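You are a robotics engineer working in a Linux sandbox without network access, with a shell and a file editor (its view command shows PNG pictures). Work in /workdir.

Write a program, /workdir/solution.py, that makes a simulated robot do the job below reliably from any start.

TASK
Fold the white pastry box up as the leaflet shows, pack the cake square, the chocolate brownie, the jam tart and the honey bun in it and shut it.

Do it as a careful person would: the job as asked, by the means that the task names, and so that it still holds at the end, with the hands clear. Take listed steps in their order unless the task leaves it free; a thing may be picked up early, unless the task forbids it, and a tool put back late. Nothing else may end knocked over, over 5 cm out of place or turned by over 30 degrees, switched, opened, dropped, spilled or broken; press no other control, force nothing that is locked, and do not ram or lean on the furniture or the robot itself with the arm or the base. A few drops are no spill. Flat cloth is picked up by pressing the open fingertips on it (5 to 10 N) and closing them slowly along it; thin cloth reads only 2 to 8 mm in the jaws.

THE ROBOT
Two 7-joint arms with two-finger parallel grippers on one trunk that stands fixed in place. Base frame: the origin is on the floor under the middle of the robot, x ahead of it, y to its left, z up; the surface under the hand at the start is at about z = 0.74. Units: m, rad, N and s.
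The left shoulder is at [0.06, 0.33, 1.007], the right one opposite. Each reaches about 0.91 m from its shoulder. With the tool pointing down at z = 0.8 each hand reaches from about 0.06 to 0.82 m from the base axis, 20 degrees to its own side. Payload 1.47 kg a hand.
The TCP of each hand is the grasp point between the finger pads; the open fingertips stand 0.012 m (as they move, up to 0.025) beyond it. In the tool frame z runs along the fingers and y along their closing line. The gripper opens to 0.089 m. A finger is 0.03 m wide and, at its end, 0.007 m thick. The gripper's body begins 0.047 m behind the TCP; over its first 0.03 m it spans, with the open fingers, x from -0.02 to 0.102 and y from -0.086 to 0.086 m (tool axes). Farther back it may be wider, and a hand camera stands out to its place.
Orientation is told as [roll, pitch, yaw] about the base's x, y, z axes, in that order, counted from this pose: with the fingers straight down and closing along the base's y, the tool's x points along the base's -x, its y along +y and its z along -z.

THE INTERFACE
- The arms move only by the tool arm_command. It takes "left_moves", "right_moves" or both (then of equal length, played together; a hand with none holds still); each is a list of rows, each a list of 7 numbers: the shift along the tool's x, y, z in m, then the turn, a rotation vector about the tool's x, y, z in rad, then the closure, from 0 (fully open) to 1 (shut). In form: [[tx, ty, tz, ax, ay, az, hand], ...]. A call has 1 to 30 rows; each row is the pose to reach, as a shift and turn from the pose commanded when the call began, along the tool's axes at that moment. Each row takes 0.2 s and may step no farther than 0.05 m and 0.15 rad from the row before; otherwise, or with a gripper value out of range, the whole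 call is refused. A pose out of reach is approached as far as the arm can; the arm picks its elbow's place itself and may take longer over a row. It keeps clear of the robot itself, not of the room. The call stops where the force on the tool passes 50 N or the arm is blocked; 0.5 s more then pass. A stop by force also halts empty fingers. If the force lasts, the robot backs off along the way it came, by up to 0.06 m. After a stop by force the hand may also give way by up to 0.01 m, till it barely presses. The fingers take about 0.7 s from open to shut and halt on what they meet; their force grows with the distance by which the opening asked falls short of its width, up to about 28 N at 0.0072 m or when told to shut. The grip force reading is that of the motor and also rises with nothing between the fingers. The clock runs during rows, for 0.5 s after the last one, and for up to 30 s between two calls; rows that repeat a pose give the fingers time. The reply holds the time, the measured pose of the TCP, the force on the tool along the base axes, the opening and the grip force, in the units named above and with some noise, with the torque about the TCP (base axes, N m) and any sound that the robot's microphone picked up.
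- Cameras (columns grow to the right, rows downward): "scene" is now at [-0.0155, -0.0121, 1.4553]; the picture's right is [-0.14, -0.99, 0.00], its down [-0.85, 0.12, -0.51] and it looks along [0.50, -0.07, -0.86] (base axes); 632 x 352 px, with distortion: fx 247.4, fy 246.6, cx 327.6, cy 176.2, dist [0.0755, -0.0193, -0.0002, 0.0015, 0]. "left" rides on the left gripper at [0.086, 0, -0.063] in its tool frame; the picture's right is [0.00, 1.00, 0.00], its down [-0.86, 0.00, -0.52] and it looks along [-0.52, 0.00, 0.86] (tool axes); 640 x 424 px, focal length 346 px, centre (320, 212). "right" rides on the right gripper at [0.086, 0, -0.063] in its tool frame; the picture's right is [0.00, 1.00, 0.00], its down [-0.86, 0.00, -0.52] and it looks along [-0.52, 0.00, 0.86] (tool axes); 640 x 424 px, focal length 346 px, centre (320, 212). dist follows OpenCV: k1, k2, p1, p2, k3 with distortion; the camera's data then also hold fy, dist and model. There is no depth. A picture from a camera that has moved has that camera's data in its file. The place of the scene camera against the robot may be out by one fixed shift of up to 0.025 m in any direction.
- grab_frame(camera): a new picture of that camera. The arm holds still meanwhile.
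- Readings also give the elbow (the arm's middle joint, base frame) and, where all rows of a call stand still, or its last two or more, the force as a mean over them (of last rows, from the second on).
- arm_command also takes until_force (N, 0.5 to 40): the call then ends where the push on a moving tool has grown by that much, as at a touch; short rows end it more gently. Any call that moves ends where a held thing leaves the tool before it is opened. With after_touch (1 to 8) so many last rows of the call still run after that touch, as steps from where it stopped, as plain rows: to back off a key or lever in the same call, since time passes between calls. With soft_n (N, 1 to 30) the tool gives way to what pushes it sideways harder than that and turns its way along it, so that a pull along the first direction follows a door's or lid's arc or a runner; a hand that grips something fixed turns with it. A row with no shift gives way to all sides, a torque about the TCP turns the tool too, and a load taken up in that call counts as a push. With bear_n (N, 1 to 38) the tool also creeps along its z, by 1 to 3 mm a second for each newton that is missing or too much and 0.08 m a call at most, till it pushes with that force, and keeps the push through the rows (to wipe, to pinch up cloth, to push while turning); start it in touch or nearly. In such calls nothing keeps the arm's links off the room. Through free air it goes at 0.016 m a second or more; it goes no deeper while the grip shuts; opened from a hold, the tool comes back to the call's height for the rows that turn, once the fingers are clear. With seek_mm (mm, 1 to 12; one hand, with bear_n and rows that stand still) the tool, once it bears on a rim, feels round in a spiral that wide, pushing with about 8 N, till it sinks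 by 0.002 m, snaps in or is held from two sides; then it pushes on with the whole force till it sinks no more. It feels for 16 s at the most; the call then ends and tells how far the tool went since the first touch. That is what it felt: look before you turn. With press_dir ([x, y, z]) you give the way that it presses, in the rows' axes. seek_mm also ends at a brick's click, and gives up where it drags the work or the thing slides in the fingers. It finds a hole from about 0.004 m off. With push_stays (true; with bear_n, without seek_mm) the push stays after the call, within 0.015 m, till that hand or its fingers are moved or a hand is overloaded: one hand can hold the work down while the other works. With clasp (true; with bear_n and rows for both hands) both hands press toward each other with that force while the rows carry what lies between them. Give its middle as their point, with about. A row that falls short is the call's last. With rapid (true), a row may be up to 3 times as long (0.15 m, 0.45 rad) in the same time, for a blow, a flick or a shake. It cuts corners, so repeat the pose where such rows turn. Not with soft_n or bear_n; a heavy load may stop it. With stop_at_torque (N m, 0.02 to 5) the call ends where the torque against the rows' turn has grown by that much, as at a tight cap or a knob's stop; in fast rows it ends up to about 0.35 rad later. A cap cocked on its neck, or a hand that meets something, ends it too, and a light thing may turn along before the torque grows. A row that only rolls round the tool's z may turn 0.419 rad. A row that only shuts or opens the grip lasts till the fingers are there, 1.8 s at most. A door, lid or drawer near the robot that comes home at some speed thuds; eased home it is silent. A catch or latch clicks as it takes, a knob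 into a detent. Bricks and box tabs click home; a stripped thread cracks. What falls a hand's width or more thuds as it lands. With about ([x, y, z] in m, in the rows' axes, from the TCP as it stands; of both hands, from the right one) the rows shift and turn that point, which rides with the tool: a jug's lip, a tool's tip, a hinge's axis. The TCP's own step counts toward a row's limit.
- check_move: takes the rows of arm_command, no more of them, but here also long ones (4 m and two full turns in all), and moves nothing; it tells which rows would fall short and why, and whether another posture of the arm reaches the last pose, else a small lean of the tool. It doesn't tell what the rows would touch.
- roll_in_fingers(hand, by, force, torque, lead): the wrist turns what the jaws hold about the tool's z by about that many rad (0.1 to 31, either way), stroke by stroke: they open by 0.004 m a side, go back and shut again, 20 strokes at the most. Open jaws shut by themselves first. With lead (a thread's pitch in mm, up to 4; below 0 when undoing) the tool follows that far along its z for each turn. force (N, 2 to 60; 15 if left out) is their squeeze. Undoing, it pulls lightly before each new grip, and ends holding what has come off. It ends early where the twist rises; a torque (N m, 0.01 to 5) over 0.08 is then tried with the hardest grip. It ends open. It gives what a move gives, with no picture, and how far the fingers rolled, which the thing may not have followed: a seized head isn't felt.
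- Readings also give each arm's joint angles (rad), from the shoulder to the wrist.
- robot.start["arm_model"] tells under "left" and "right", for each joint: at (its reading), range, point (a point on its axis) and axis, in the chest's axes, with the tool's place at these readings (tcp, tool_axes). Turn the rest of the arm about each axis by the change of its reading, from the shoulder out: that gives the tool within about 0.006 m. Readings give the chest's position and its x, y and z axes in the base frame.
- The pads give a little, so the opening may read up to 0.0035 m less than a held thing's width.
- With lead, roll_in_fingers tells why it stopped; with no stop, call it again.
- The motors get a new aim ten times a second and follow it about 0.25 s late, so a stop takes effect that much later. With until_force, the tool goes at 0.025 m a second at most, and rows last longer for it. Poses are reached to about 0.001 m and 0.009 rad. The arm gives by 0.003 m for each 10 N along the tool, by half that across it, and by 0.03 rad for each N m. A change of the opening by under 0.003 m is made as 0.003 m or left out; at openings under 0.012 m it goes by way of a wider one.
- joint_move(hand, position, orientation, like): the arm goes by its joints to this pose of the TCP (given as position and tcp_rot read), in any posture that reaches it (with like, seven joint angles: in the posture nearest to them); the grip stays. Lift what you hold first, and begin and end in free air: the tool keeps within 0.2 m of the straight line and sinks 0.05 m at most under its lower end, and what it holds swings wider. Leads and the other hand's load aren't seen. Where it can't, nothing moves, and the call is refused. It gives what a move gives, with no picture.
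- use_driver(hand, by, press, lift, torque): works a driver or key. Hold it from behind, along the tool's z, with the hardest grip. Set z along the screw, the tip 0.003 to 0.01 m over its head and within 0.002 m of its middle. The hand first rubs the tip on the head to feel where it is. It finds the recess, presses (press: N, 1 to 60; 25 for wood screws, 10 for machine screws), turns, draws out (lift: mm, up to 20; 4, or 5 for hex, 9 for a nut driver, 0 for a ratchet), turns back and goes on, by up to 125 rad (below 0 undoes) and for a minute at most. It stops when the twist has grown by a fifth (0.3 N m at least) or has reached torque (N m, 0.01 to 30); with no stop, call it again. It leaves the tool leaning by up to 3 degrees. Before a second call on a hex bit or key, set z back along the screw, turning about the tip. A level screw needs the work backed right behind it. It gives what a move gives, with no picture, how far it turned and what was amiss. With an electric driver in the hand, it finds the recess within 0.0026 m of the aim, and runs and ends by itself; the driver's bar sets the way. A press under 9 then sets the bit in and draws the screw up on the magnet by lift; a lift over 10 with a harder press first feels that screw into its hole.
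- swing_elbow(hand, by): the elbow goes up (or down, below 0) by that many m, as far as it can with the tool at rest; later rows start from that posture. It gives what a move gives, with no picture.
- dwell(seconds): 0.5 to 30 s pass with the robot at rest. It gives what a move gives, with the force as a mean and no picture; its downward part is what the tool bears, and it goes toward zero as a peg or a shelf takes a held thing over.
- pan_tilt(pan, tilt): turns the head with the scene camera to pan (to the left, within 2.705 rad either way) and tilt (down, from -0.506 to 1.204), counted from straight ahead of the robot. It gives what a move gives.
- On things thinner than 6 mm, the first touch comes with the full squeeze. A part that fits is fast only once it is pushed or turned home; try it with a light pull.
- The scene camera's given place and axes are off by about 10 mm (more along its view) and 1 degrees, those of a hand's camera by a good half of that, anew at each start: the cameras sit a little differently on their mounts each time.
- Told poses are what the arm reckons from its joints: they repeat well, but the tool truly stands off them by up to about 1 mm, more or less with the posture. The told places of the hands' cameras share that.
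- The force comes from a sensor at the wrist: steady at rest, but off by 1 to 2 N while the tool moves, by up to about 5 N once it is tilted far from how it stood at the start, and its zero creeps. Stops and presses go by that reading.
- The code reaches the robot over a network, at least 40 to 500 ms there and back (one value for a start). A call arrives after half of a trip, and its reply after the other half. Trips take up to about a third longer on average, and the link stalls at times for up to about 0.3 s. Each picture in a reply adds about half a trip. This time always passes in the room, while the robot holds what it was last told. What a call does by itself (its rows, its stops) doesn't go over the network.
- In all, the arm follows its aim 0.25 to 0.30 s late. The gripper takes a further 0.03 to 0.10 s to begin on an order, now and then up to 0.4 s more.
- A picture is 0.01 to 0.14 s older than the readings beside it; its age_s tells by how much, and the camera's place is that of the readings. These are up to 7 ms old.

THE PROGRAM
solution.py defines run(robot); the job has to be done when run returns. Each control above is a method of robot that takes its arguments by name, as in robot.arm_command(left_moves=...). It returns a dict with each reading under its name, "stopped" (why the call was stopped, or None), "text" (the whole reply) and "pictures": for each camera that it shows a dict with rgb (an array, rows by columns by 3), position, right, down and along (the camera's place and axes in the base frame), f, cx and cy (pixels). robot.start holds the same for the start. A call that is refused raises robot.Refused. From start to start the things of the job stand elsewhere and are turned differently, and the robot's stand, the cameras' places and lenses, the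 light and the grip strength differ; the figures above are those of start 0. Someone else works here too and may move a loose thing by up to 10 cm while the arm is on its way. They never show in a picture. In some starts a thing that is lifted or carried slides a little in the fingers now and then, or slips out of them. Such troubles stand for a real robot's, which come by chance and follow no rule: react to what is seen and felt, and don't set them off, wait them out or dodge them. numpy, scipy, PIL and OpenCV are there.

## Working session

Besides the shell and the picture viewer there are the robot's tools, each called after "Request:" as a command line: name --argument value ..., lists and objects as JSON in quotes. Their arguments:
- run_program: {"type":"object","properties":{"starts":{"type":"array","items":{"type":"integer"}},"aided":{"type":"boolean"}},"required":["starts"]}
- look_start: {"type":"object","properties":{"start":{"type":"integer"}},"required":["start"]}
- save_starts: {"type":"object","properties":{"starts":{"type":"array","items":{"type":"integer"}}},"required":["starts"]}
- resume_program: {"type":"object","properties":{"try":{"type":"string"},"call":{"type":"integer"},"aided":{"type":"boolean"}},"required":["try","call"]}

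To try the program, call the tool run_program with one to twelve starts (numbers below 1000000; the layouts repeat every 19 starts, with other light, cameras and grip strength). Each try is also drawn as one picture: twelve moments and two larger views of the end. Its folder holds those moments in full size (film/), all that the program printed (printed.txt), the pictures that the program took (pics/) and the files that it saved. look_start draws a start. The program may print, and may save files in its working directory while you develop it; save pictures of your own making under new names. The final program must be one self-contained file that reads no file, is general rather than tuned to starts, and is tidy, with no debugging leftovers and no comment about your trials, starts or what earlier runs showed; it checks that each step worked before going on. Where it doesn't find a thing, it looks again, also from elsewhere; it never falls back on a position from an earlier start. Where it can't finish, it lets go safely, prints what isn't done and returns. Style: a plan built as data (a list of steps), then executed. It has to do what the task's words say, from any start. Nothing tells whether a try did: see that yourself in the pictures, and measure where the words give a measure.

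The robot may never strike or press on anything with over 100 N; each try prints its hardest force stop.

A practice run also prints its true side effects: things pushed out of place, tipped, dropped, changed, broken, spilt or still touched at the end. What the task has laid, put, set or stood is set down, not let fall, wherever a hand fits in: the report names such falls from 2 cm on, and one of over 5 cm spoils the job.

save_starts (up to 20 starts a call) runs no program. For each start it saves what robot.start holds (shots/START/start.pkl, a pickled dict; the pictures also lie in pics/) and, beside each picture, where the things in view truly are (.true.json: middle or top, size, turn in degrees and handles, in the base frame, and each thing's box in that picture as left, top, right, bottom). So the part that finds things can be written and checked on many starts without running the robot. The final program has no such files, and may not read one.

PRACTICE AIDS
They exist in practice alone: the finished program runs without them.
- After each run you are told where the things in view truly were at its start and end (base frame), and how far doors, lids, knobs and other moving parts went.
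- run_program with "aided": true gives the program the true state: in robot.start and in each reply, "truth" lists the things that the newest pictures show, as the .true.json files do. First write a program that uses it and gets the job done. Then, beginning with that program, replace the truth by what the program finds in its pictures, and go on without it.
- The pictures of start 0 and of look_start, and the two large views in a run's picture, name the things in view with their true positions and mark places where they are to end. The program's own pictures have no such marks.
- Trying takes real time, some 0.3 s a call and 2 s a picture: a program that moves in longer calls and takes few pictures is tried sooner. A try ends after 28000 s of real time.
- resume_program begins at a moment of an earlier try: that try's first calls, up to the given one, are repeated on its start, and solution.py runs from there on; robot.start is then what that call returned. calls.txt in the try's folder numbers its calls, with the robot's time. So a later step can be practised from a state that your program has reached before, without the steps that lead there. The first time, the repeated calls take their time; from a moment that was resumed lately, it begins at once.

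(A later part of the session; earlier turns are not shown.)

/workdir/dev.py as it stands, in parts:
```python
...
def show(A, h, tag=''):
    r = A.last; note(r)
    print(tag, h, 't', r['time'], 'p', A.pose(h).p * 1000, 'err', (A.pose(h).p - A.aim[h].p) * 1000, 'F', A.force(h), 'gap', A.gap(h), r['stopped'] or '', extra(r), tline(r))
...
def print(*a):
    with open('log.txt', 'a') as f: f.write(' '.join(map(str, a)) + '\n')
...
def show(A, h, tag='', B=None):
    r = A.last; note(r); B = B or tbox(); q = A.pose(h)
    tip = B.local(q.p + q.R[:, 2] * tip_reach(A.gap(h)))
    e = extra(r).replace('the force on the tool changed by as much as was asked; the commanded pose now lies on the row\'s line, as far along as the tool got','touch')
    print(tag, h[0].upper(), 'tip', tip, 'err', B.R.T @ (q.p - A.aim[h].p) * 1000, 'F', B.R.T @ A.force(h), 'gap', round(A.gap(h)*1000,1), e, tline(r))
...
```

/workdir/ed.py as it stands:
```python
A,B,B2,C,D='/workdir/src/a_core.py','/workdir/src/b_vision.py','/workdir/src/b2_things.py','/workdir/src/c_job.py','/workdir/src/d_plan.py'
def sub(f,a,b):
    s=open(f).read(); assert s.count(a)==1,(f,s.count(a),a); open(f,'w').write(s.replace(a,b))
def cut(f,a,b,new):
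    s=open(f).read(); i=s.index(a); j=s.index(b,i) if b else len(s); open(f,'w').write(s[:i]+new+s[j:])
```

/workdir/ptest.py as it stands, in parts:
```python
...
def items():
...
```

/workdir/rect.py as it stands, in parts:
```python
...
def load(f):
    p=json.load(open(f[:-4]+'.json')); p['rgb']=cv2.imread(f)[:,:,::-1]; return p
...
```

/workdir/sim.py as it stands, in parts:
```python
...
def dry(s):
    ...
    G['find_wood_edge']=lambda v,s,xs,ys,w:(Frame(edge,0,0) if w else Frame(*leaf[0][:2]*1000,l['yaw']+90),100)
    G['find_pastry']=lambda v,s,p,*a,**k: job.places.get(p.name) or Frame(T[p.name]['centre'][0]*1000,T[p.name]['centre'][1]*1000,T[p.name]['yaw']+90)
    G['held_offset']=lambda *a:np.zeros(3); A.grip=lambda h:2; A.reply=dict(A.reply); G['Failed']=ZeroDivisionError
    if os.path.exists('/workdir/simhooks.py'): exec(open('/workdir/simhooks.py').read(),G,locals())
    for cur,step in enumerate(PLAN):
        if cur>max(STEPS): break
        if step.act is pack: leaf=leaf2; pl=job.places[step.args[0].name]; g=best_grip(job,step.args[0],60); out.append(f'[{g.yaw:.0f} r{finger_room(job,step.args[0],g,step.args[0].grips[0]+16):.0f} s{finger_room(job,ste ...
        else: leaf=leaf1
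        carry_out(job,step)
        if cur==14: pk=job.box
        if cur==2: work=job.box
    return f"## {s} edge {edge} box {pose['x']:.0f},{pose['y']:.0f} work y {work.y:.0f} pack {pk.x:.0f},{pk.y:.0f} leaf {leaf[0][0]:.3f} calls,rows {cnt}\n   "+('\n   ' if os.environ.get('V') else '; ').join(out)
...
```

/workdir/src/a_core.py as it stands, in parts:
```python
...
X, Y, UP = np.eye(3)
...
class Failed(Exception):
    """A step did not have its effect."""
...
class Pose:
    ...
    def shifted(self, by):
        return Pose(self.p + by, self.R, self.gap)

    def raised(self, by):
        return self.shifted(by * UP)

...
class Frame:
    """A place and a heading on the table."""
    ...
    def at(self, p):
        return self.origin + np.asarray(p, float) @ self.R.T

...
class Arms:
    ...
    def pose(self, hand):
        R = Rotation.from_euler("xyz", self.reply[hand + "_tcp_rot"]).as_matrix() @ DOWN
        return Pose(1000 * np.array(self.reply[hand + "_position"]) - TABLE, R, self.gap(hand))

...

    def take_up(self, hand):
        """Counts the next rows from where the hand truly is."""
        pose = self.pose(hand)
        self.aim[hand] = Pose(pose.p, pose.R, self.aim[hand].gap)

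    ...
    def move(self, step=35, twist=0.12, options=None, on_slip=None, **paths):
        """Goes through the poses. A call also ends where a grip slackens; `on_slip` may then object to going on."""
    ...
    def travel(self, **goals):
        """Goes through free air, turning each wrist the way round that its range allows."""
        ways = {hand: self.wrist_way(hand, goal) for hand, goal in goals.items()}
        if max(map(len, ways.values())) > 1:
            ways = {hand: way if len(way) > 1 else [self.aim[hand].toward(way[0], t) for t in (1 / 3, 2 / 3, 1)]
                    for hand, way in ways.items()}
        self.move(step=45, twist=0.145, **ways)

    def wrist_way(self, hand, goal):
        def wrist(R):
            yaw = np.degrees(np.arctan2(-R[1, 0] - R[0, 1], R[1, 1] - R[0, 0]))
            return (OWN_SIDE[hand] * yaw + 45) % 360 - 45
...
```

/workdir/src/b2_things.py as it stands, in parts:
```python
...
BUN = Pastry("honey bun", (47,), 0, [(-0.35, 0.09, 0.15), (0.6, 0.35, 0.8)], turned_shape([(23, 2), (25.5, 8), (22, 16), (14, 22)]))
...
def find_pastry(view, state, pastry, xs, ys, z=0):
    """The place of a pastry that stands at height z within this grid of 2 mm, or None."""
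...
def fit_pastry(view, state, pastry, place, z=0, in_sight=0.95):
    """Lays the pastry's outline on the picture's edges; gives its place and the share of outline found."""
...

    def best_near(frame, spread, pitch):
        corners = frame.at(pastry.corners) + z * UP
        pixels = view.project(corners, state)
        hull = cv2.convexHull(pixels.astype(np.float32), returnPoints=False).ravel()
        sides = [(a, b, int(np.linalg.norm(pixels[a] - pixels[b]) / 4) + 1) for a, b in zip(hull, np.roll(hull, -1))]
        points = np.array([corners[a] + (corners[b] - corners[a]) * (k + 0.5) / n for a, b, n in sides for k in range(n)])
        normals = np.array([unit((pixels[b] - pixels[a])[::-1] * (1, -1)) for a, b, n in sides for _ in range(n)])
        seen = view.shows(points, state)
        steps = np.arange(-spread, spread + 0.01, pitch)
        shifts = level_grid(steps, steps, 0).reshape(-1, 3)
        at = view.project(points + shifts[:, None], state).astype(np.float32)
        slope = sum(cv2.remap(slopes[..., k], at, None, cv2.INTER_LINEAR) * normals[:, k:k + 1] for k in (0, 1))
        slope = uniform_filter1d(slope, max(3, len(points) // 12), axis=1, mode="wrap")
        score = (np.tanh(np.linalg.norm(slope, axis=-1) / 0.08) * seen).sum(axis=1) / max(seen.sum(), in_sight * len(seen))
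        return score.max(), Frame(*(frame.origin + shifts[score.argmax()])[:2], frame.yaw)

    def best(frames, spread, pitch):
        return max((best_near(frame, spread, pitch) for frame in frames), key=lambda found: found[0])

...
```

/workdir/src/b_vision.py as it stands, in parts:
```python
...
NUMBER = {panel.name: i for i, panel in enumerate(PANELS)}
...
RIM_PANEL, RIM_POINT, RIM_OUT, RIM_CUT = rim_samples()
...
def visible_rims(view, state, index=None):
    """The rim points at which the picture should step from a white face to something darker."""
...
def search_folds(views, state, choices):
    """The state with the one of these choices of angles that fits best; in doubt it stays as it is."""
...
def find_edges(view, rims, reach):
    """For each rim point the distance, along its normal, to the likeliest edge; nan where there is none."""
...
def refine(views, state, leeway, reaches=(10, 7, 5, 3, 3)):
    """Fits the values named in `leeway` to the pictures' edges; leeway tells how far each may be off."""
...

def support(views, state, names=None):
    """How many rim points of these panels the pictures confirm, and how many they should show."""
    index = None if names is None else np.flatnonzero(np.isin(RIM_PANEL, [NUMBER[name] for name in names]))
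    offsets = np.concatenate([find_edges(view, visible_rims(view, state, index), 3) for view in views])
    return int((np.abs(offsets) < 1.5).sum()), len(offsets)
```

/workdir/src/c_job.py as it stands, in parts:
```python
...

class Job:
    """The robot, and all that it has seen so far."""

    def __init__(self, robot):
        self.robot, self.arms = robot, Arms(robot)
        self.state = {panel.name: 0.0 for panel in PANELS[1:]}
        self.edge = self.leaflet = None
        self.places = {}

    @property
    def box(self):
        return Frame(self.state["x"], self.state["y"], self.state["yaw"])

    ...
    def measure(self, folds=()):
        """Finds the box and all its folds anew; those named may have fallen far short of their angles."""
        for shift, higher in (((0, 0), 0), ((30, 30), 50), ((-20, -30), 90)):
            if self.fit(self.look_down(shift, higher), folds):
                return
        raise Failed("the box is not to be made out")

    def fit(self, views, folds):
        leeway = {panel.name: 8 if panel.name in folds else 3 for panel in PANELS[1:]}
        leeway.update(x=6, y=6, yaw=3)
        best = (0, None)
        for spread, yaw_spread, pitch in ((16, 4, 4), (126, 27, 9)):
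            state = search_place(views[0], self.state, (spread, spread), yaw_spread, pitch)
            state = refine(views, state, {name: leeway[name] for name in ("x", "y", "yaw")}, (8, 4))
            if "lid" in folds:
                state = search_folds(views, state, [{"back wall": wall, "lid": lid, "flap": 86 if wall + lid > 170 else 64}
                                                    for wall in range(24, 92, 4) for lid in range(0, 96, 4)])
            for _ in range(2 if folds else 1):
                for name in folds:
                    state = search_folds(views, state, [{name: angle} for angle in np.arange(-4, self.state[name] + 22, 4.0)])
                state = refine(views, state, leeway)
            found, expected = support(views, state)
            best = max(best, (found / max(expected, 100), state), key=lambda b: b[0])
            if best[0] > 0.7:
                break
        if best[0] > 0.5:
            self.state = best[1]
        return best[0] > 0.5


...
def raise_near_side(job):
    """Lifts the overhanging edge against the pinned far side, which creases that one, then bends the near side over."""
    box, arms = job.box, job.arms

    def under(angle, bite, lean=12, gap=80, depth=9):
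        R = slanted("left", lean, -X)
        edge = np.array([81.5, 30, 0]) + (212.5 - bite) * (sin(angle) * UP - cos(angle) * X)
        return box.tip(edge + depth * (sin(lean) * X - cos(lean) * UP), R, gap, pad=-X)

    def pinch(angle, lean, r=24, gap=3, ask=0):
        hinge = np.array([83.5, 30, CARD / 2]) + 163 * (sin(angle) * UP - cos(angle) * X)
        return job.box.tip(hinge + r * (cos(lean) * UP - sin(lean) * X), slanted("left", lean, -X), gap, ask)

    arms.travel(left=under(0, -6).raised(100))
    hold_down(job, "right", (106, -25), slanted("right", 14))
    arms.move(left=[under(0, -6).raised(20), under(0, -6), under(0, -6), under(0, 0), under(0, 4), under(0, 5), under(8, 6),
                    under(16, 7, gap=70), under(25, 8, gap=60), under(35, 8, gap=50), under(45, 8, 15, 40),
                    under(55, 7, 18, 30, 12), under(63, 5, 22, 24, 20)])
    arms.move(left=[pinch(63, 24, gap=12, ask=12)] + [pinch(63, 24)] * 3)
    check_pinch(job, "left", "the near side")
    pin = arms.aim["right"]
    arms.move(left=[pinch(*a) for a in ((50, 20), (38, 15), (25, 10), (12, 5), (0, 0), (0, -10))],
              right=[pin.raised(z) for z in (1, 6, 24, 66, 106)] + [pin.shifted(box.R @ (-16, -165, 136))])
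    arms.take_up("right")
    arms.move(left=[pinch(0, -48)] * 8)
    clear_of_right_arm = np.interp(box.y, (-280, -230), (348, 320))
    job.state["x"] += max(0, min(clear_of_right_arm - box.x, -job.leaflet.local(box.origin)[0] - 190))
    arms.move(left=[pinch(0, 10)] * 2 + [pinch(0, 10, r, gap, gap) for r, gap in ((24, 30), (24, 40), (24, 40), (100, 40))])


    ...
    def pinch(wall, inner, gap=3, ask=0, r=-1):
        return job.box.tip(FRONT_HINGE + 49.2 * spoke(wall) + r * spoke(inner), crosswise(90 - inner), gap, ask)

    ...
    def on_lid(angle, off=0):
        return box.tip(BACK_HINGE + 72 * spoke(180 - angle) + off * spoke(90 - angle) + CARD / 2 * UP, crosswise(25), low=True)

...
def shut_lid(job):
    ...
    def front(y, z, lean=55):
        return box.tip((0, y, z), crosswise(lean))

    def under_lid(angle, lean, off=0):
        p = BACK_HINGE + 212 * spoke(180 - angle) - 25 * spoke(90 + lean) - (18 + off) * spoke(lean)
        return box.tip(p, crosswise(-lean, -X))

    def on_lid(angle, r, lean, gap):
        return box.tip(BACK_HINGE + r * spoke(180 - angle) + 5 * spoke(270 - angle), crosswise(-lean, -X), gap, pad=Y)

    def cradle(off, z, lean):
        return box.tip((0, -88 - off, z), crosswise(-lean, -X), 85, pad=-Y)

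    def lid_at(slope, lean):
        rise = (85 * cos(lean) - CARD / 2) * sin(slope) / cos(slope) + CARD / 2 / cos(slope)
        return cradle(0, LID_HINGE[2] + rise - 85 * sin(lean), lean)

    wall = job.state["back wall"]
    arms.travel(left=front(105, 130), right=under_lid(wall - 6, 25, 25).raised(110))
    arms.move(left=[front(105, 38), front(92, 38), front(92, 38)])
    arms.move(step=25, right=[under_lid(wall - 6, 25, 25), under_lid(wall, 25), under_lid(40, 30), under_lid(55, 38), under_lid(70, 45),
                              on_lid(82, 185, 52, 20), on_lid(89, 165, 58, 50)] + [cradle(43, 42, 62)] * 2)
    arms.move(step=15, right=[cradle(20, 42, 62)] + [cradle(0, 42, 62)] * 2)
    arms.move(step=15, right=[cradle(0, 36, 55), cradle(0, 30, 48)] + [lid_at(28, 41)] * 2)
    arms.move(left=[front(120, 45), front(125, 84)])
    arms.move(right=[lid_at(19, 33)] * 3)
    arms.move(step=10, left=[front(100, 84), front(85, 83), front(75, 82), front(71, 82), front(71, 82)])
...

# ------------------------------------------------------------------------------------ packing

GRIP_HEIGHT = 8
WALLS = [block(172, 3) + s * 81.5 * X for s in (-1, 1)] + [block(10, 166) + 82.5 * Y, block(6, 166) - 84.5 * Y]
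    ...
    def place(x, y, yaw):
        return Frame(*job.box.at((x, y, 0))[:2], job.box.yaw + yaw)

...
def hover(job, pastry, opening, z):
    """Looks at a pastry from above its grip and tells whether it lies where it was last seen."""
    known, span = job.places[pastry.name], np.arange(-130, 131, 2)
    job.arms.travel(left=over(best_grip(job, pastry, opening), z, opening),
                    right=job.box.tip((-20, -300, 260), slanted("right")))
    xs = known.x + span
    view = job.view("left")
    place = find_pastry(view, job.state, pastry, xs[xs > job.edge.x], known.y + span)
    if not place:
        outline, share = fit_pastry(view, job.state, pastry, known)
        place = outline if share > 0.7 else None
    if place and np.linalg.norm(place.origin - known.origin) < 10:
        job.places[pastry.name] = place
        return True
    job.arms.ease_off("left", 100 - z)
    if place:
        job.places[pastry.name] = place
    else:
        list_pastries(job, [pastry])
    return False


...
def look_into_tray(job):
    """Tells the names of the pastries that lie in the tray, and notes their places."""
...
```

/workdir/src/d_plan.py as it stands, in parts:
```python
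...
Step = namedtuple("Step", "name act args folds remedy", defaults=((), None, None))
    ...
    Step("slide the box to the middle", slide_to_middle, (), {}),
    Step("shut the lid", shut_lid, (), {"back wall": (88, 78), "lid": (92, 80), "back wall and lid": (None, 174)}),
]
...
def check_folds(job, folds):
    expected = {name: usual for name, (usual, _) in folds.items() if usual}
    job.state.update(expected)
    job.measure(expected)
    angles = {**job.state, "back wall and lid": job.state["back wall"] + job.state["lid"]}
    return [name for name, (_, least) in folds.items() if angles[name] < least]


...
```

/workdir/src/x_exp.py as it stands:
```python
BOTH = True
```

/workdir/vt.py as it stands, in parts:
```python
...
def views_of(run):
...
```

```bash
cd /workdir
cat > e_.py <<'E'
from ed import *
sub(A,'''        self.move(step=45, twist=0.145, **ways)
''','''        self.move(step=45, twist=0.145, **ways)
        for hand in goals:
            if np.linalg.norm(self.pose(hand).p - self.aim[hand].p) > 2:
                self.take_up(hand)
''')
sub(A,'''        """Goes through free air, turning each wrist the way round that its range allows."""
''','''        """Goes through free air, turning each wrist the way that its range allows, and sheds what offset a push has left."""
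''')
sub(A,'''    def take_up(self, hand):''','''    def load(self, hand):
        """The upward force on a hand."""
        return self.reply[hand + "_contact_force"][2]

    def take_up(self, hand):''')
sub(C,"def under(angle, bite, lean=12, gap=80, depth=9):","def under(angle, bite, lean=12, gap=80, depth=11):")
sub(C,"under(55, 7, 18, 30, 12), under(63, 5, 22, 24, 20)])","under(55, 7, 18, 30, 14), under(63, 5, 22, 24, 22)])")
sub(C,"def pinch(angle, lean, r=24, gap=3, ask=0):","def pinch(angle, lean, r=22, gap=3, ask=0):")
sub(C,"for r, gap in ((24, 30), (24, 40), (24, 40), (100, 40))])","for r, gap in ((22, 30), (22, 40), (22, 40), (100, 40))])")
cut(C,'''            if "lid" in folds:''','''            found, expected = support(views, state)
            best''','''            for _ in range(2 if folds else 1):
                for choices in [LID_ANGLES] if "lid" in folds else [self.angles_short_of(name) for name in folds]:
                    state = search_folds(views, state, choices)
                state = refine(views, state, leeway)
''')
sub(C,'''    def fit(self, views, folds):''','''    def angles_short_of(self, name):
        return [{name: angle} for angle in np.arange(-4, self.state[name] + 22, 4.0)]

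    def fit(self, views, folds):''')
sub(C,'''class Job:
''','''LID_ANGLES = [{"back wall": wall, "lid": lid, "flap": 86 if wall + lid > 170 else 64}
              for wall in range(24, 92, 4) for lid in range(0, 96, 4)]


class Job:
''')
cut(C,'''    wall = job.state["back wall"]
    arms.travel(left=front(105, 130)''','''

# ------------------------------------------------------------------------------------ packing''','''    def lower(what, most, **moves):
        arms.move(**moves)
        if arms.load("right") - unloaded > most:
            raise Failed(what + " does not go in")

    wall = job.state["back wall"]
    lift = [under_lid(angle, lean) for angle, lean in ((40, 30), (55, 38), (70, 45)) if angle > wall]
    arms.travel(left=front(105, 130), right=under_lid(wall - 6, 25, 25).raised(110))
    arms.move(left=[front(105, 38), front(92, 38), front(92, 38)])
    arms.move(step=25, right=[under_lid(wall - 6, 25, 25), under_lid(wall, 25)] + lift
              + [on_lid(82, 185, 52, 20), on_lid(89, 165, 58, 50)] + [cradle(43, 42, 62)] * 2)
    unloaded = arms.load("right")
    arms.move(step=15, right=[cradle(20, 42, 62)] + [cradle(0, 42, 62)] * 2)
    lower("a wing", 12, step=15, right=[cradle(0, 36, 55), cradle(0, 30, 48)] + [lid_at(28, 41)] * 2)
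    arms.move(left=[front(120, 45), front(125, 84)])
    lower("a wing", 12, right=[lid_at(19, 33)] * 3)
    arms.move(step=10, left=[front(100, 84), front(85, 83), front(75, 82), front(70, 82), front(70, 82)])
    lower("the flap", 13, step=6, left=[front(72, 74), front(75, 64), front(75, 64)], right=[lid_at(15, 30)] + [lid_at(10, 27)] * 2)
    arms.move(step=20, left=[front(105, 68), front(115, 125)])
    lower("the flap", 13, step=6, right=[lid_at(5, 24)] + [lid_at(1, 22)] * 2)
    arms.move(step=20, left=[front(62, z, 25) for z in (115, 70, 60, 55, 52, 52, 52)])
    arms.move(left=arms.aim["left"].raised(90), right=arms.aim["right"].shifted(box.R @ (0, -30, 100)))
    job.state.update({"back wall": 88.0, "lid": 92.0, "flap": 86.0})
    measure_lid(job)
    if job.state["back wall"] + job.state["lid"] < 172 or look_into_tray(job):
        raise Failed("the lid does not stay shut")


def measure_lid(job):
    job.measure(("back wall", "lid"))
''')
sub(D,'''    Step("shut the lid", shut_lid, (), {"back wall": (88, 78), "lid": (92, 80), "back wall and lid": (None, 174)}),''','''    Step("shut the lid", shut_lid, remedy=measure_lid),''')
sub(D,'''    angles = {**job.state, "back wall and lid": job.state["back wall"] + job.state["lid"]}
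    return [name for name, (_, least) in folds.items() if angles[name] < least]''','''    return [name for name, (_, least) in folds.items() if job.state[name] < least]''')
sub(B,'''def support(views, state, names=None):
    """How many rim points of these panels the pictures confirm, and how many they should show."""
    index = None if names is None else np.flatnonzero(np.isin(RIM_PANEL, [NUMBER[name] for name in names]))
    offsets = np.concatenate([find_edges(view, visible_rims(view, state, index), 3) for view in views])''','''def support(views, state):
    """How many rim points the pictures confirm, and how many they should show."""
    offsets = np.concatenate([find_edges(view, visible_rims(view, state), 3) for view in views])''')
E
python3 e_.py && grep -n "support(" src/*.py t11.py sim.py ptest.py | cut -c1-150; cat t11.py; cat t17.py; W=200 ./lg 072_start8 16 | head -50
```

```text
src/b_vision.py:286:def support(views, state):
src/c_job.py:82:            found, expected = support(views, state)
src/c_job.py:100:        found, expected = support([view], state)
src/c_job.py:120:    if min(found / max(expected, 50) for found, expected in (support([view], state) for view in views)) < 0.55:
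# t11.py RUN... : refit the last views of each step offline
from vt import *
exec(open('src/c_job.py').read()); exec(open('src/d_plan.py').read())
for a in sys.argv[1:]:
    run,*steps=a.split(':'); D=views_of(run); J={}
    with open(glob.glob(f'runs/{run}')[0]+'/jobs.pkl','rb') as f:
        while True:
            try: j=pickle.load(f); J[j[1]]=j[2]['state']
            except EOFError: break
    for i,step in enumerate(PLAN):
        V=[d for d in D if d['tag']==str(i)]
        if not step.folds or not V or steps and str(i) not in steps: continue
        job=Job.__new__(Job); job.state=dict(J[i]); exp={n:u for n,(u,_) in step.folds.items() if u}
        if i in(10,13,19) and i+1 in J: job.state.update({k:J[i+1][k] for k in('x','y','yaw')})
        if i==11 and i+1 in J: job.state.update({'wall top':89,'inner wall':90})
        if i==20: job.state["flap"]=86
        for k in range(0,len(V)-1,2):
            job.state.update(exp); t0=time.time(); ok=job.fit([d['view'] for d in V[k:k+2]],exp); t={**V[k]['true'],**V[k+1]['true']}
            err={k:job.state[k]-v for k,v in t.items() if k in job.state}
            print(run,i,ok,f'{time.time()-t0:.1f}s',' '.join(f'{abbr(n)}={job.state[n]:.0f}' for n in exp),'| err',' '.join(f'{abbr(k)}={v:.0f}' for k,v in err.items() if abs(v)>(2.5 if k in('x','y') else 1.2 if k=='yaw' else 6)))
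# t17.py RUN call... : sheet of the views taken in these calls -> v/a.png
import sys,glob,pickle,cv2,numpy as np
d=glob.glob(f'/workdir/runs/{sys.argv[1]}*')[0]; want=list(map(int,sys.argv[2:])); L=[]
with open(d+'/views.pkl','rb') as f:
    while True:
        try: o=pickle.load(f)
        except EOFError: break
        if o['n'] in want:
            im=cv2.imdecode(o['pic']['rgb'],1)[...,::-1].copy(); im=cv2.resize(im,(480,318)); cv2.putText(im,str(o['n']),(5,20),0,0.7,(0,255,255),2); L.append(im)
            print(o['n'],{k:(np.round(np.array(v['centre'])*1000).tolist(),v.get('tilt')) for k,v in o['truth'].items() if k in('honey bun','jam tart','cake square','chocolate brownie')})
while len(L)%2 and len(L)>1: L.append(L[0]*0)
cv2.imwrite('v/a.png',np.vstack([np.hstack(L[i:i+2]) for i in range(0,len(L),2)]))
== 16 pack the honey bun after call 196 t=449.6
   197 hover:3 L[-24,279,89]F[0,0,0]g63/0 R[-22,-299,253]F[0,-1,-1]g0/22  d[0,0]+0 
   199 hover:3 L[-22,277,37]F[0,0,0]g63/0 R[-22,-299,253]F[0,-1,-1]g0/23  d[0,0]+0 
   201 pack:10 L[-22,277,7]F[0,0,0]g57/0  d[0,0]+0 
   202 pack:12 L[-22,277,7]F[0,0,0]g46/1.5  d[0,0]+0 
   203 carry:6 L[-23,278,39]F[0,0,0]g46/1.9  d[0,0]+0 
  held [1.2 1.2] true [ 0.1 -1.4  5.3] F 1.9
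   205 carry:8 L[-19,44,72]F[1,0,0]g48/0  d[0,0]+0 stopped in row 8 (left hand): the held thing left the tool; 
  !! the honey bun is not in the hand
   207 let_go:7 L[-20,45,160]F[1,0,0]g70/0  d[0,0]+0 
   208 hover:3 L[-23,277,91]F[1,-1,0]g64/0 R[-22,-300,253]F[0,-1,-1]g0/22  d[0,0]+0 
   210 hover:10 L[-23,277,101]F[1,0,0]g64/0  d[0,0]+0 
   211 list_pastrie:5 L[3,302,292]F[0,0,0]g89/0  d[0,0]+0 
   213 hover:3 L[54,175,89]F[0,0,0]g63/0 R[-22,-300,253]F[0,0,0]g0/23  d[0,0]+0 
   215 hover:3 L[57,184,38]F[0,0,0]g63/0 R[-22,-300,253]F[1,0,-1]g0/23  d[0,0]+0 
   217 hover:10 L[57,183,99]F[0,0,0]g63/0  d[0,0]+0 
   218 list_pastrie:5 L[2,304,294]F[1,0,0]g89/0  d[0,0]+0 
   220 hover:3 L[54,176,91]F[0,0,0]g63/0 R[-22,-300,253]F[0,-1,-1]g0/23  d[0,0]+0 
   222 hover:3 L[59,183,38]F[1,0,0]g63/0 R[-22,-300,253]F[0,0,-1]g0/22  d[0,0]+0 
   224 hover:10 L[58,183,101]F[0,0,0]g63/0  d[0,0]+0 
   225 list_pastrie:5 L[2,303,293]F[0,0,0]g89/0  d[0,0]+0 
   227 hover:3 L[54,174,91]F[1,0,0]g63/0 R[-22,-300,253]F[0,0,-1]g0/23  d[0,0]+0 
   229 hover:3 L[58,180,39]F[1,0,0]g63/0 R[-22,-300,253]F[1,0,-1]g0/23  d[0,0]+0 
   231 hover:10 L[58,180,101]F[1,0,0]g63/0  d[0,0]+0 
   232 list_pastrie:5 L[2,303,292]F[1,0,0]g89/0  d[0,0]+0 
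   234 hover:3 L[55,174,90]F[1,0,0]g64/0 R[-22,-300,253]F[1,0,-1]g0/23  d[0,0]+0 
   236 hover:10 L[54,174,99]F[0,0,0]g64/0  d[0,0]+0 
   237 list_pastrie:5 L[1,303,293]F[0,0,-1]g89/0  d[0,0]+0 
  !! the honey bun is not seen in the tray
   239 hover:3 L[54,177,91]F[0,0,0]g63/0 R[-22,-300,253]F[0,0,-1]g0/22  d[0,0]+0 
   241 hover:3 L[58,184,39]F[1,0,0]g63/0 R[-22,-300,253]F[0,0,-1]g0/24  d[0,0]+0 
   243 hover:10 L[57,183,101]F[1,0,0]g63/0  d[0,0]+0 
   244 list_pastrie:5 L[2,303,293]F[1,0,0]g89/0  d[0,0]+0 
   246 hover:3 L[54,175,91]F[0,0,0]g63/0 R[-22,-300,253]F[0,0,-1]g0/23  d[0,0]+0 
   248 hover:3 L[57,182,38]F[0,0,0]g63/0 R[-22,-300,253]F[0,0,-1]g0/22  d[0,0]+0 
   250 hover:10 L[57,182,99]F[1,0,0]g63/0  d[0,0]+0 
   251 list_pastrie:5 L[2,304,294]F[0,0,0]g89/0  d[0,0]+0 
   253 hover:3 L[54,175,91]F[1,-1,0]g63/0 R[-22,-300,253]F[0,0,-1]g0/23  d[0,0]+0 
   255 hover:10 L[54,174,100]F[0,0,0]g63/0  d[0,0]+0 
   256 list_pastrie:5 L[1,303,294]F[0,0,0]g89/0  d[0,0]+0 
   258 hover:3 L[54,175,90]F[0,0,0]g63/0 R[-22,-300,253]F[0,0,-1]g0/23  d[0,0]+0 
   260 hover:10 L[54,175,101]F[0,0,0]g63/0  d[0,0]+0 
   261 list_pastrie:5 L[2,302,293]F[1,1,0]g89/0  d[0,0]+0 
   263 hover:3 L[53,174,89]F[0,0,-1]g62/0 R[-22,-300,253]F[0,0,0]g0/23  d[0,0]+0 
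   265 hover:10 L[54,174,99]F[1,0,0]g62/0  d[0,0]+0 
   266 list_pastrie:5 L[2,303,293]F[0,0,0]g89/0  d[0,0]+0 
  !! the honey bun is not seen in the tray
   268 hover:3 L[53,174,91]F[0,0,0]g63/0 R[-22,-300,253]F[0,0,-1]g0/23  d[0,0]+0 
   270 hover:3 L[58,182,39]F[1,0,0]g63/0 R[-22,-300,253]F[0,0,-1]g0/23  d[0,0]+0 
   272 hover:10 L[58,181,100]F[0,0,0]g63/0  d[0,0]+0 
```

```bash
cd /workdir && cat vt.py | head -30; python3 t17.py 072_start8 212 214 216 221 && cat > t18.py <<'E'
from vt import *
import pickle
D=[d for d in views_of('072_start8') if d['n'] in (212,214,216,221,223,209)]
J={}
with open(glob.glob('runs/072_start8*')[0]+'/jobs.pkl','rb') as f:
    while True:
        try: j=pickle.load(f); J[j[1]]=j[2]['state']
        except EOFError: break
st=J[16]
flip=BUN._replace(corners=BUN.corners*(1,1,-1)+BUN.corners[:,2].max()*UP)
tp=None
for d in D:
    if 'honey bun' in d['truth']: tp=np.array(d['truth']['honey bun']['centre'])*1000; print(d['truth']['honey bun'])
for d in D:
    for nm,p in (('up',BUN),('flip',flip)):
        pl,sh=fit_pastry(d['view'],st,p,Frame(tp[0]+3,tp[1]-3,0)); print(d['n'],nm,(pl.origin-tp)[:2].round(1),round(sh,2))
    pl=find_pastry(d['view'],st,BUN,tp[0]+np.arange(-100,100,2),tp[1]+np.arange(-100,100,2)); print('   find',pl and (pl.origin-tp)[:2].round(1))
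E
OMP_NUM_THREADS=1 python3 t18.py
```

```text
# offline vision helpers
import sys,json,glob,pickle,time,os
exec(open('/workdir/src/a_core.py').read()); exec(open('/workdir/src/b_vision.py').read()); exec(open('/workdir/src/b2_things.py').read())
np.set_printoptions(precision=1,suppress=True,linewidth=200)
FLAT={p.name:0.0 for p in PANELS[1:]}
def start(s):
    st=pickle.load(open(f'/workdir/shots/{s}/start.pkl','rb'))
    T={x['name']:x for f in glob.glob(f'/workdir/shots/{s}/pics/*.true.json') for x in json.load(open(f))['things']}
    return st,T
def true_pose(T):
    b=T['white pastry box']; return dict(x=b['centre'][0]*1000,y=b['centre'][1]*1000,yaw=b['yaw']%360-180)
def draw(view,state,sc=1,gamma=0.8):
    im=(255*(view.rgb[:,:,::-1]/255.)**gamma).astype(np.uint8); im=cv2.resize(im,None,fx=sc,fy=sc,interpolation=cv2.INTER_CUBIC)
    r=visible_rims(view,state); off=find_edges(view,r,3)
    for p,o in zip(r.pixel,off):
        q=((p+0.5)*sc-0.5)*16
        cv2.circle(im,(int(q[0]),int(q[1])),18,(0,220,0) if abs(o)<1.5 else (0,0,255),-1,cv2.LINE_AA,4)
    return im
def sheet(ims,cols,f='/workdir/v/a.png'):
    h=max(i.shape[0] for i in ims); w=max(i.shape[1] for i in ims)
    ims=[cv2.copyMakeBorder(i,0,h-i.shape[0],0,w-i.shape[1],0) for i in ims]
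    while len(ims)%cols: ims.append(ims[0]*0)
    cv2.imwrite(f,np.vstack([np.hstack(ims[i:i+cols]) for i in range(0,len(ims),cols)]))
exec(open('/workdir/src/dev.py').read())
def views_of(run):
    out=[]
    with open(glob.glob(f'/workdir/runs/{run}')[0]+'/views.pkl','rb') as f:
        while True:
            try: d=pickle.load(f)
            except EOFError: break
212 {'cake square': ([525.0, 100.0, 752.0], 0), 'chocolate brownie': ([377.0, -192.0, 754.0], 0), 'jam tart': ([541.0, 197.0, 750.0], 0), 'honey bun': ([476.0, 5.0, 752.0], 169)}
214 {'cake square': ([525.0, 100.0, 752.0], 0), 'chocolate brownie': ([377.0, -192.0, 754.0], 0), 'jam tart': ([541.0, 197.0, 750.0], 0), 'honey bun': ([476.0, 5.0, 752.0], 169)}
216 {'cake square': ([525.0, 100.0, 752.0], 0), 'chocolate brownie': ([377.0, -192.0, 754.0], 0), 'jam tart': ([541.0, 197.0, 750.0], 0), 'honey bun': ([476.0, 5.0, 752.0], 169)}
221 {'cake square': ([525.0, 100.0, 752.0], 0), 'chocolate brownie': ([377.0, -192.0, 754.0], 0), 'jam tart': ([541.0, 197.0, 750.0], 0), 'honey bun': ([476.0, 5.0, 752.0], 169)}
{'name': 'honey bun', 'centre': [0.476, 0.005, 0.752], 'size': [0.051, 0.051, 0.024], 'yaw': 137.0, 'tilt': 169, 'foot_top_z': [0.733, 0.77]}
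{'name': 'honey bun', 'centre': [0.476, 0.005, 0.752], 'size': [0.051, 0.051, 0.024], 'yaw': 137.0, 'tilt': 169, 'foot_top_z': [0.733, 0.77]}
{'name': 'honey bun', 'centre': [0.476, 0.005, 0.752], 'size': [0.051, 0.051, 0.024], 'yaw': 137.0, 'tilt': 169, 'foot_top_z': [0.733, 0.77]}
{'name': 'honey bun', 'centre': [0.476, 0.005, 0.752], 'size': [0.051, 0.051, 0.024], 'yaw': 137.0, 'tilt': 169, 'foot_top_z': [0.733, 0.77]}
{'name': 'honey bun', 'centre': [0.476, 0.005, 0.752], 'size': [0.051, 0.051, 0.024], 'yaw': 137.0, 'tilt': 169, 'foot_top_z': [0.733, 0.77]}
{'name': 'honey bun', 'centre': [0.476, 0.005, 0.752], 'size': [0.051, 0.051, 0.024], 'yaw': 137.0, 'tilt': 169, 'foot_top_z': [0.733, 0.77]}
209 up [8.4 2.4] 0.47
209 flip [3.6 2.1] 0.5
   find None
212 up [0.6 0.6] 1.0
212 flip [-0.3  1.8] 1.0
   find [0.7 0.4]
214 up [5.1 7.8] 0.8
214 flip [0.9 2.7] 0.92
   find None
216 up [0.  4.8] 0.62
216 flip [1.5 3.3] 0.8
   find None
221 up [5.1 8.1] 0.81
221 flip [1.2 2.4] 0.93
   find [5.2 7.9]
223 up [0.9 1.8] 0.59
223 flip [1.5 3.6] 0.79
   find None
```

View /workdir/v/a.png

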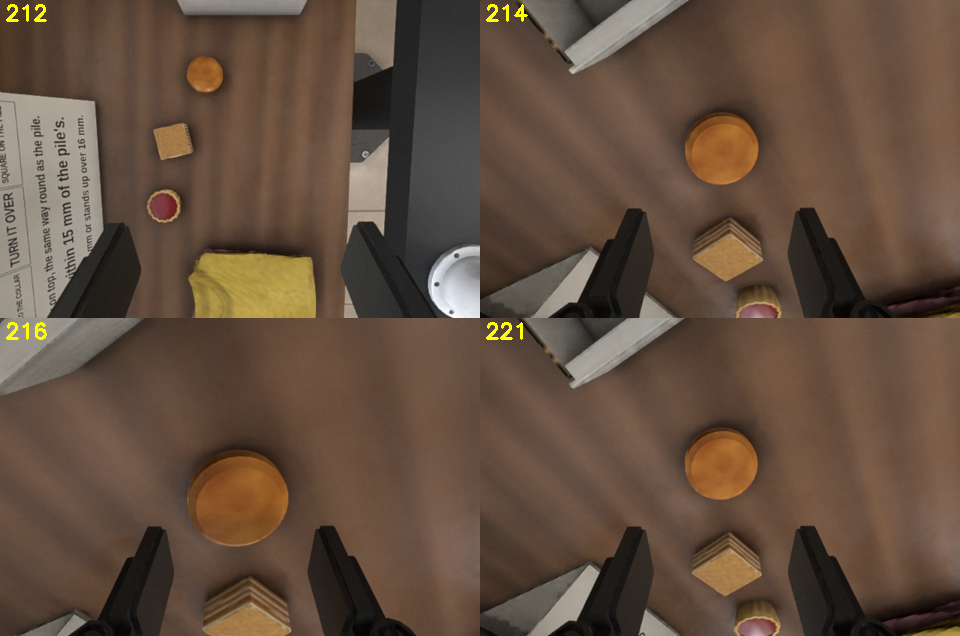

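```bash
cd /workdir && cat > e_.py <<'E'
from ed import *
sub(B2,'''    def best_near(frame, spread, pitch):
        corners = frame.at(pastry.corners) + z * UP
''','''    def best_near(shape, frame, spread, pitch):
        corners = frame.at(shape) + z * UP
''')
cut(B2,'''    def best(frames, spread, pitch):''',None,'''    def best(shape, frames, spread, pitch):
        return max((best_near(shape, frame, spread, pitch) for frame in frames), key=lambda found: found[0])

    def fit(shape):
        _, rough = best(shape, [Frame(place.x, place.y, yaw) for yaw in range(0, max(pastry.period, 1), 4)], 12, 1.2)
        return best(shape, [Frame(rough.x, rough.y, rough.yaw + by) for by in (range(-3, 4) if pastry.period else [0])], 1.5, 0.3)

    share, found = fit(pastry.corners)
    if pastry is BUN and share < 0.88:
        share_on_back, found_on_back = fit(BUN.corners * (1, 1, -1) + 24 * UP)
        if share_on_back > share + 0.06:
            return found_on_back, share_on_back
    return found, share
''')
sub(C,"place = outline if share > 0.7 else None","place = outline if share > 0.62 else None")
E
python3 e_.py && sed -i "s/(('up',BUN),('flip',flip))/(('up',BUN),)/" t18.py && OMP_NUM_THREADS=1 python3 t18.py | tail -12; OMP_NUM_THREADS=1 timeout 500 python3 ptest.py 2>&1 | tail -8
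```

```text
209 up [8.4 2.4] 0.47
   find None
212 up [0.6 0.6] 1.0
   find [0.7 0.4]
214 up [0.6 1.5] 0.97
   find [0.4 1.6]
216 up [0.9 1.5] 0.92
   find [1.  1.6]
221 up [0.6 1.5] 0.97
   find [0.7 1.3]
223 up [0.9 1.8] 0.92
   find [1.  1.9]
  miss []
  false []
jam tart ok 294 miss 0 false 0 yawbad []
  miss []
  false []
cake square ok 223 miss 0 false 0 yawbad []
  miss []
  false []
```

```bash
cd /workdir && sed -i "s/^        carry_out(job,step)/        if cur==20: G['_lit']=G['look_into_tray']; G['look_into_tray']=lambda j:set()\n        carry_out(job,step)\n        if cur==20: G['look_into_tray']=G['_lit']/" sim.py && OMP_NUM_THREADS=1 timeout 280 python3 sim.py 0 6 2>&1 | tail -6 | cut -c1-600; ./mk dev from=072_start8:16 cheat=0 exp=x_exp.py
```

```text
## 0 edge 255 box 388,-248 work y -250 pack 420,-197 leaf 0.579 calls,rows [195, 1672]
   
## 6 edge 205 box 318,-4 work y -60 pack 345,-60 leaf 0.503 calls,rows [195, 1673]
   14.square_win:22 ikr=-40@5/9 ; 15.pack:10 leafl=3@1/3 
resume 072_start8 call 196
```

Request:
resume_program --try "072_start8" --call 196 --aided true

```text
start 8: the program ran to its end; ended at 585 s after 83 calls; force stops 0; side effects: none; picture: runs/073_start8/film.png
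truly, at the start (base frame, m): white pastry box middle [0.368, -0.248, 0.741], turned 177.0 degrees; cake square middle [0.525, 0.1, 0.752], turned 12.0 degrees; white pastry box inside top [0.368, -0.249, 0.743], turned 177.0 degrees; chocolate brownie middle [0.486, 0.001, 0.751], turned -114.0 degrees; jam tart middle [0.541, 0.197, 0.75], turned -64.0 degrees; honey bun middle [0.401, 0.108, 0.752], turned 76.0 degrees; white pastry box front wall middle [0.375, -0.137, 0.741], turned to -0.0 degrees (shut 90.0, open 0.0); white pastry box left front ear middle [0.481, -0.142, 0.741], turned to -0.0 degrees (shut 90.0, open 0.0); white pastry box left side middle [0.474, -0.254, 0.741], turned to 0.0 degrees (shut 90.0, open 0.0); white pastry box wall top middle [0.376, -0.109, 0.741], turned to -0.0 degrees (shut 90.0, open 0.0); t-shirt leaflet middle [0.739, 0.25, 0.873], turned -90.0 degrees; white pastry box inner wall middle [0.378, -0.081, 0.741], turned to 0.0 degrees (shut 90.0, open 0.0); folded yellow t-shirt middle [0.41, 0.351, 0.77], turned -89.0 degrees; white pastry box right front ear middle [0.269, -0.129, 0.741], turned to -0.0 degrees (shut 90.0, open 0.0); white pastry box right side middle [0.262, -0.242, 0.741], turned to -0.0 degrees (shut 90.0, open 0.0); white pastry box back wall middle [0.361, -0.359, 0.741], turned to -0.0 degrees (shut 90.0, open 0.0)
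truly, at the end (base frame, m): white pastry box inside top [0.42, 0.003, 0.743], turned 180.0 degrees; white pastry box wall top middle [0.421, 0.088, 0.791], turned to 88.3 degrees (shut 90.0, open 0.0); white pastry box lid middle [0.42, -0.003, 0.79], turned to 92.7 degrees (shut 90.0, open 0.0); white pastry box lid flap middle [0.421, 0.08, 0.77], turned to 86.9 degrees (shut 90.0, open 0.0); white pastry box inner wall middle [0.421, 0.084, 0.767], turned to 90.9 degrees (shut 90.0, open 0.0); white pastry box front wall middle [0.421, 0.091, 0.766], turned to 89.4 degrees (shut 90.0, open 0.0); white pastry box left lid wing middle [0.496, 0.0, 0.771], turned to 92.9 degrees (shut 90.0, open 0.0); white pastry box right lid wing middle [0.344, 0.001, 0.771], turned to 93.0 degrees (shut 90.0, open 0.0); white pastry box right side middle [0.339, 0.005, 0.766], turned to 90.9 degrees (shut 90.0, open 0.0); white pastry box left side middle [0.502, 0.004, 0.766], turned to 90.4 degrees (shut 90.0, open 0.0); white pastry box back wall middle [0.42, -0.083, 0.766], turned to 87.5 degrees (shut 90.0, open 0.0); folded yellow t-shirt middle [0.41, 0.351, 0.77], turned -89.0 degrees; folded pink t-shirt middle [0.416, 0.357, 0.75], turned -91.0 degrees; t-shirt leaflet middle [0.739, 0.25, 0.873], turned -90.0 degrees; box leaflet middle [0.716, -0.327, 0.873], turned -90.0 degrees
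truly, parts that move: white pastry box front wall turns from 90 (shut) to 0 (open) degrees: -0 at the start, -0 to 94.7 on the way, 89.4 at the end; white pastry box left front ear turns from 90 (shut) to 0 (open) degrees: -0 at the start, -16 to 172 on the way, 89.6 at the end; white pastry box left side turns from 90 (shut) to 0 (open) degrees: 0 at the start, 0 to 142 on the way, 90.4 at the end; white pastry box wall top turns from 90 (shut) to 0 (open) degrees: -0 at the start, -0 to 98.4 on the way, 88.3 at the end; white pastry box inner wall turns from 90 (shut) to 0 (open) degrees: 0 at the start, -0.2 to 110.4 on the way, 90.9 at the end; white pastry box right front ear turns from 90 (shut) to 0 (open) degrees: -0 at the start, -4.2 to 172 on the way, 89.6 at the end; white pastry box right side turns from 90 (shut) to 0 (open) degrees: -0 at the start, -0 to 137.7 on the way, 90.9 at the end; white pastry box back wall turns from 90 (shut) to 0 (open) degrees: -0 at the start, -0.7 to 91.6 on the way, 87.5 at the end
```

```bash
cd /workdir; W=170 ./lg 073 16 20; grep -E 'offset|tray' runs/073*/log.txt | cut -c1-250; cat runs/073*/printed.txt
```

```text
== 16 pack the honey bun after call 196 t=449.8
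   197 hover:3 L[-24,279,88]F[0,0,0]g63/0 R[-22,-300,253]F[0,-1,-1]g0/22 fw=94 d[0,0]+0 
   offset right [-1.8  0.3 -7.2]
   199 hover:3 L[-22,278,37]F[0,0,0]g63/0 R[-20,-300,259]F[0,-1,-1]g0/23  d[0,0]+0 
   201 pack:10 L[-23,273,7]F[0,0,0]g57/0 R[-20,-300,259]F[0,-1,-1]g0/23  d[0,0]+0 
   202 pack:12 L[-24,273,6]F[0,0,0]g46/0.7 R[-20,-300,259]F[0,-1,-1]g0/23  d[0,0]+0 
   203 carry:6 L[-24,273,39]F[0,0,0]g46/1.3 R[-20,-300,259]F[0,0,-1]g0/23  d[0,0]+0 
  held [0.3 0.9] true [0.8 3.4 6.4] F 1.3
   205 carry:8 L[-20,44,71]F[0,0,0]g48/0 R[-20,-300,259]F[0,-1,-1]g0/23 fbe=90 nbe=91 bw=21 d[0,0]+0 stopped in row 8 (left hand): the held thing left the tool; 
  !! the honey bun is not in the hand
   207 let_go:7 L[-20,45,161]F[0,0,0]g70/0 R[-20,-300,259]F[0,-1,-1]g0/23  d[0,0]+0 
   208 hover:3 L[-23,274,91]F[1,0,0]g64/0 R[-20,-300,259]F[0,-1,-1]g0/23  d[0,0]+0 
   210 hover:14 L[-24,274,100]F[1,0,0]g64/0 R[-20,-300,259]F[0,-1,-1]g0/22  d[0,0]+0 
   211 hover:3 L[81,207,90]F[1,0,0]g64/0 R[-20,-300,259]F[0,-1,-1]g0/23  d[0,0]+0 
   213 hover:3 L[81,208,39]F[1,0,0]g64/0 R[-20,-300,259]F[0,-1,-1]g0/22  d[0,0]+0 
   215 pack:10 L[80,208,7]F[1,0,0]g57/0 R[-20,-300,259]F[1,0,-1]g0/22  d[0,0]+0 
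   216 pack:12 L[80,208,8]F[1,0,0]g48/0.4 R[-20,-300,259]F[1,-1,-1]g0/23  d[0,0]+0 
   217 carry:6 L[81,209,40]F[1,0,-1]g48/0.8 R[-20,-300,259]F[1,-1,-1]g0/23  d[0,0]+0 
  held [1.5 1.5] true [-0.2 -0.4  5.1] F 0.8
   219 carry:8 L[-20,42,72]F[0,0,0]g48/0.9 R[-20,-300,259]F[0,-1,-1]g0/23  d[0,0]+0 
  held [0.6 2.1] true [-0.1 -1.2  6.1] F 0.9
   221 carry:13 L[-21,41,12]F[1,0,0]g48/0.6 R[-20,-300,259]F[0,-1,-1]g0/23  d[0,0]+0 
   222 carry:14 L[-20,42,98]F[1,0,0]g57/0 R[-20,-300,259]F[0,-1,-1]g0/23  d[0,0]+0 
   223 look_into_tr:2 L[0,35,224]F[0,0,0]g89/0 R[-20,-300,259]F[0,0,-1]g0/23  d[0,0]+0 
  tray {' bun': (array([-20.,  42.]), array([-20.,  41.])), 'wnie': (array([-45., -22.]), array([-45., -23.]))}
== 20 shut the lid after call 260 t=545.9
   261 shut_lid:28 L[0,105,130]F[1,1,0]g0/20 R[-1,-320,124]F[0,0,-1]g0/22  d[0,0]+0 
   262 shut_lid:29 L[0,92,38]F[0,0,0]g0/21 R[0,-321,124]F[0,0,-1]g0/22  d[0,0]+0 
   263 shut_lid:30 L[0,93,38]F[0,1,0]g0/20 R[-1,-112,78]F[1,-2,0]g85/0 bw=85 lid=7 d[0,1]+0 
   264 shut_lid:33 L[0,93,38]F[1,3,0]g0/21 R[-1,-69,78]F[1,-4,0]g86/0.5 bw=90 lid=27 d[0,1]+0 
   265 lower:1 L[0,93,38]F[1,1,-1]g0/21 R[-1,-57,57]F[1,-2,1]g86/0.7 lid=60 d[0,1]+0 
   266 shut_lid:35 L[0,126,84]F[1,1,0]g0/20 R[-1,-57,57]F[1,-2,0]g85/0.5  d[0,1]+0 
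   267 lower:1 L[0,126,84]F[1,0,0]g0/21 R[-1,-53,52]F[0,-1,0]g85/0.7 lid=69 d[0,4]+0 
   268 shut_lid:37 L[0,71,82]F[2,4,-1]g0/21 R[-1,-54,53]F[0,-2,3]g86/2.7 bw=85 lid=74 flap=108 d[0,4]+0 
   269 lower:1 L[0,76,64]F[1,3,-2]g0/21 R[0,-50,48]F[-1,-1,5]g87/3.3 lid=80 flap=106 d[0,4]+0 
   270 shut_lid:39 L[-1,116,125]F[0,0,0]g0/21 R[0,-51,46]F[1,-2,1]g86/0.4 lid=82 flap=92 d[0,4]+0 
   271 lower:1 L[0,116,125]F[0,0,0]g0/21 R[0,-50,37]F[0,-1,0]g85/0.5 bw=90 lid=88 d[0,4]+0 
   272 shut_lid:41 L[0,62,52]F[0,0,0]g0/21 R[-1,-50,37]F[1,0,-1]g85/0 bw=88 lid=92 flap=88 d[0,4]+0 
   273 shut_lid:42 L[0,63,142]F[1,0,-1]g0/20 R[0,-79,137]F[1,-1,-1]g85/0  d[0,4]+0 
   274 look_down:4 L[0,84,195]F[0,0,-1]g89/0 R[10,-141,302]F[1,0,-1]g88/0  d[0,4]+0 
  true ns=91 ffe=90 nfe=90 fw=89 wt=88 iw=91 lid=93 fw=93 nw=93 flap=87 x=420 y=4 yaw=0 | err ffe=11.1 nfe=18.8 fw=-3.4 fw=-5.1
   278 look_into_tr:2 L[0,35,224]F[1,0,0]g89/0 R[9,-145,301]F[0,0,-1]g88/0  d[0,0]+0 
  tray {}
== end 279 fs=90 ns=91 ffe=90 nfe=90 fbe=90 nbe=90 fw=89 wt=88 iw=91 bw=88 lid=93 fw=93 nw=93 flap=87 x=420 y=4 yaw=0
   offset right [-1.8  0.3 -7.2]
  tray {' bun': (array([-20.,  42.]), array([-20.,  41.])), 'wnie': (array([-45., -22.]), array([-45., -23.]))}
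  tray {' bun': (array([-20.,  42.]), array([-20.,  41.])), 'wnie': (array([-44., -22.]), array([-45., -23.])), 'tart': (array([41., 21.]), array([41., 19.]))}
  tray {' bun': (array([-21.,  42.]), array([-20.,  41.])), 'wnie': (array([-45., -22.]), array([-45., -23.])), 'tart': (array([41., 21.]), array([41., 19.])), 'uare': (array([ 25., -45.]), array([ 25., -47.]))}
  tray {}
```

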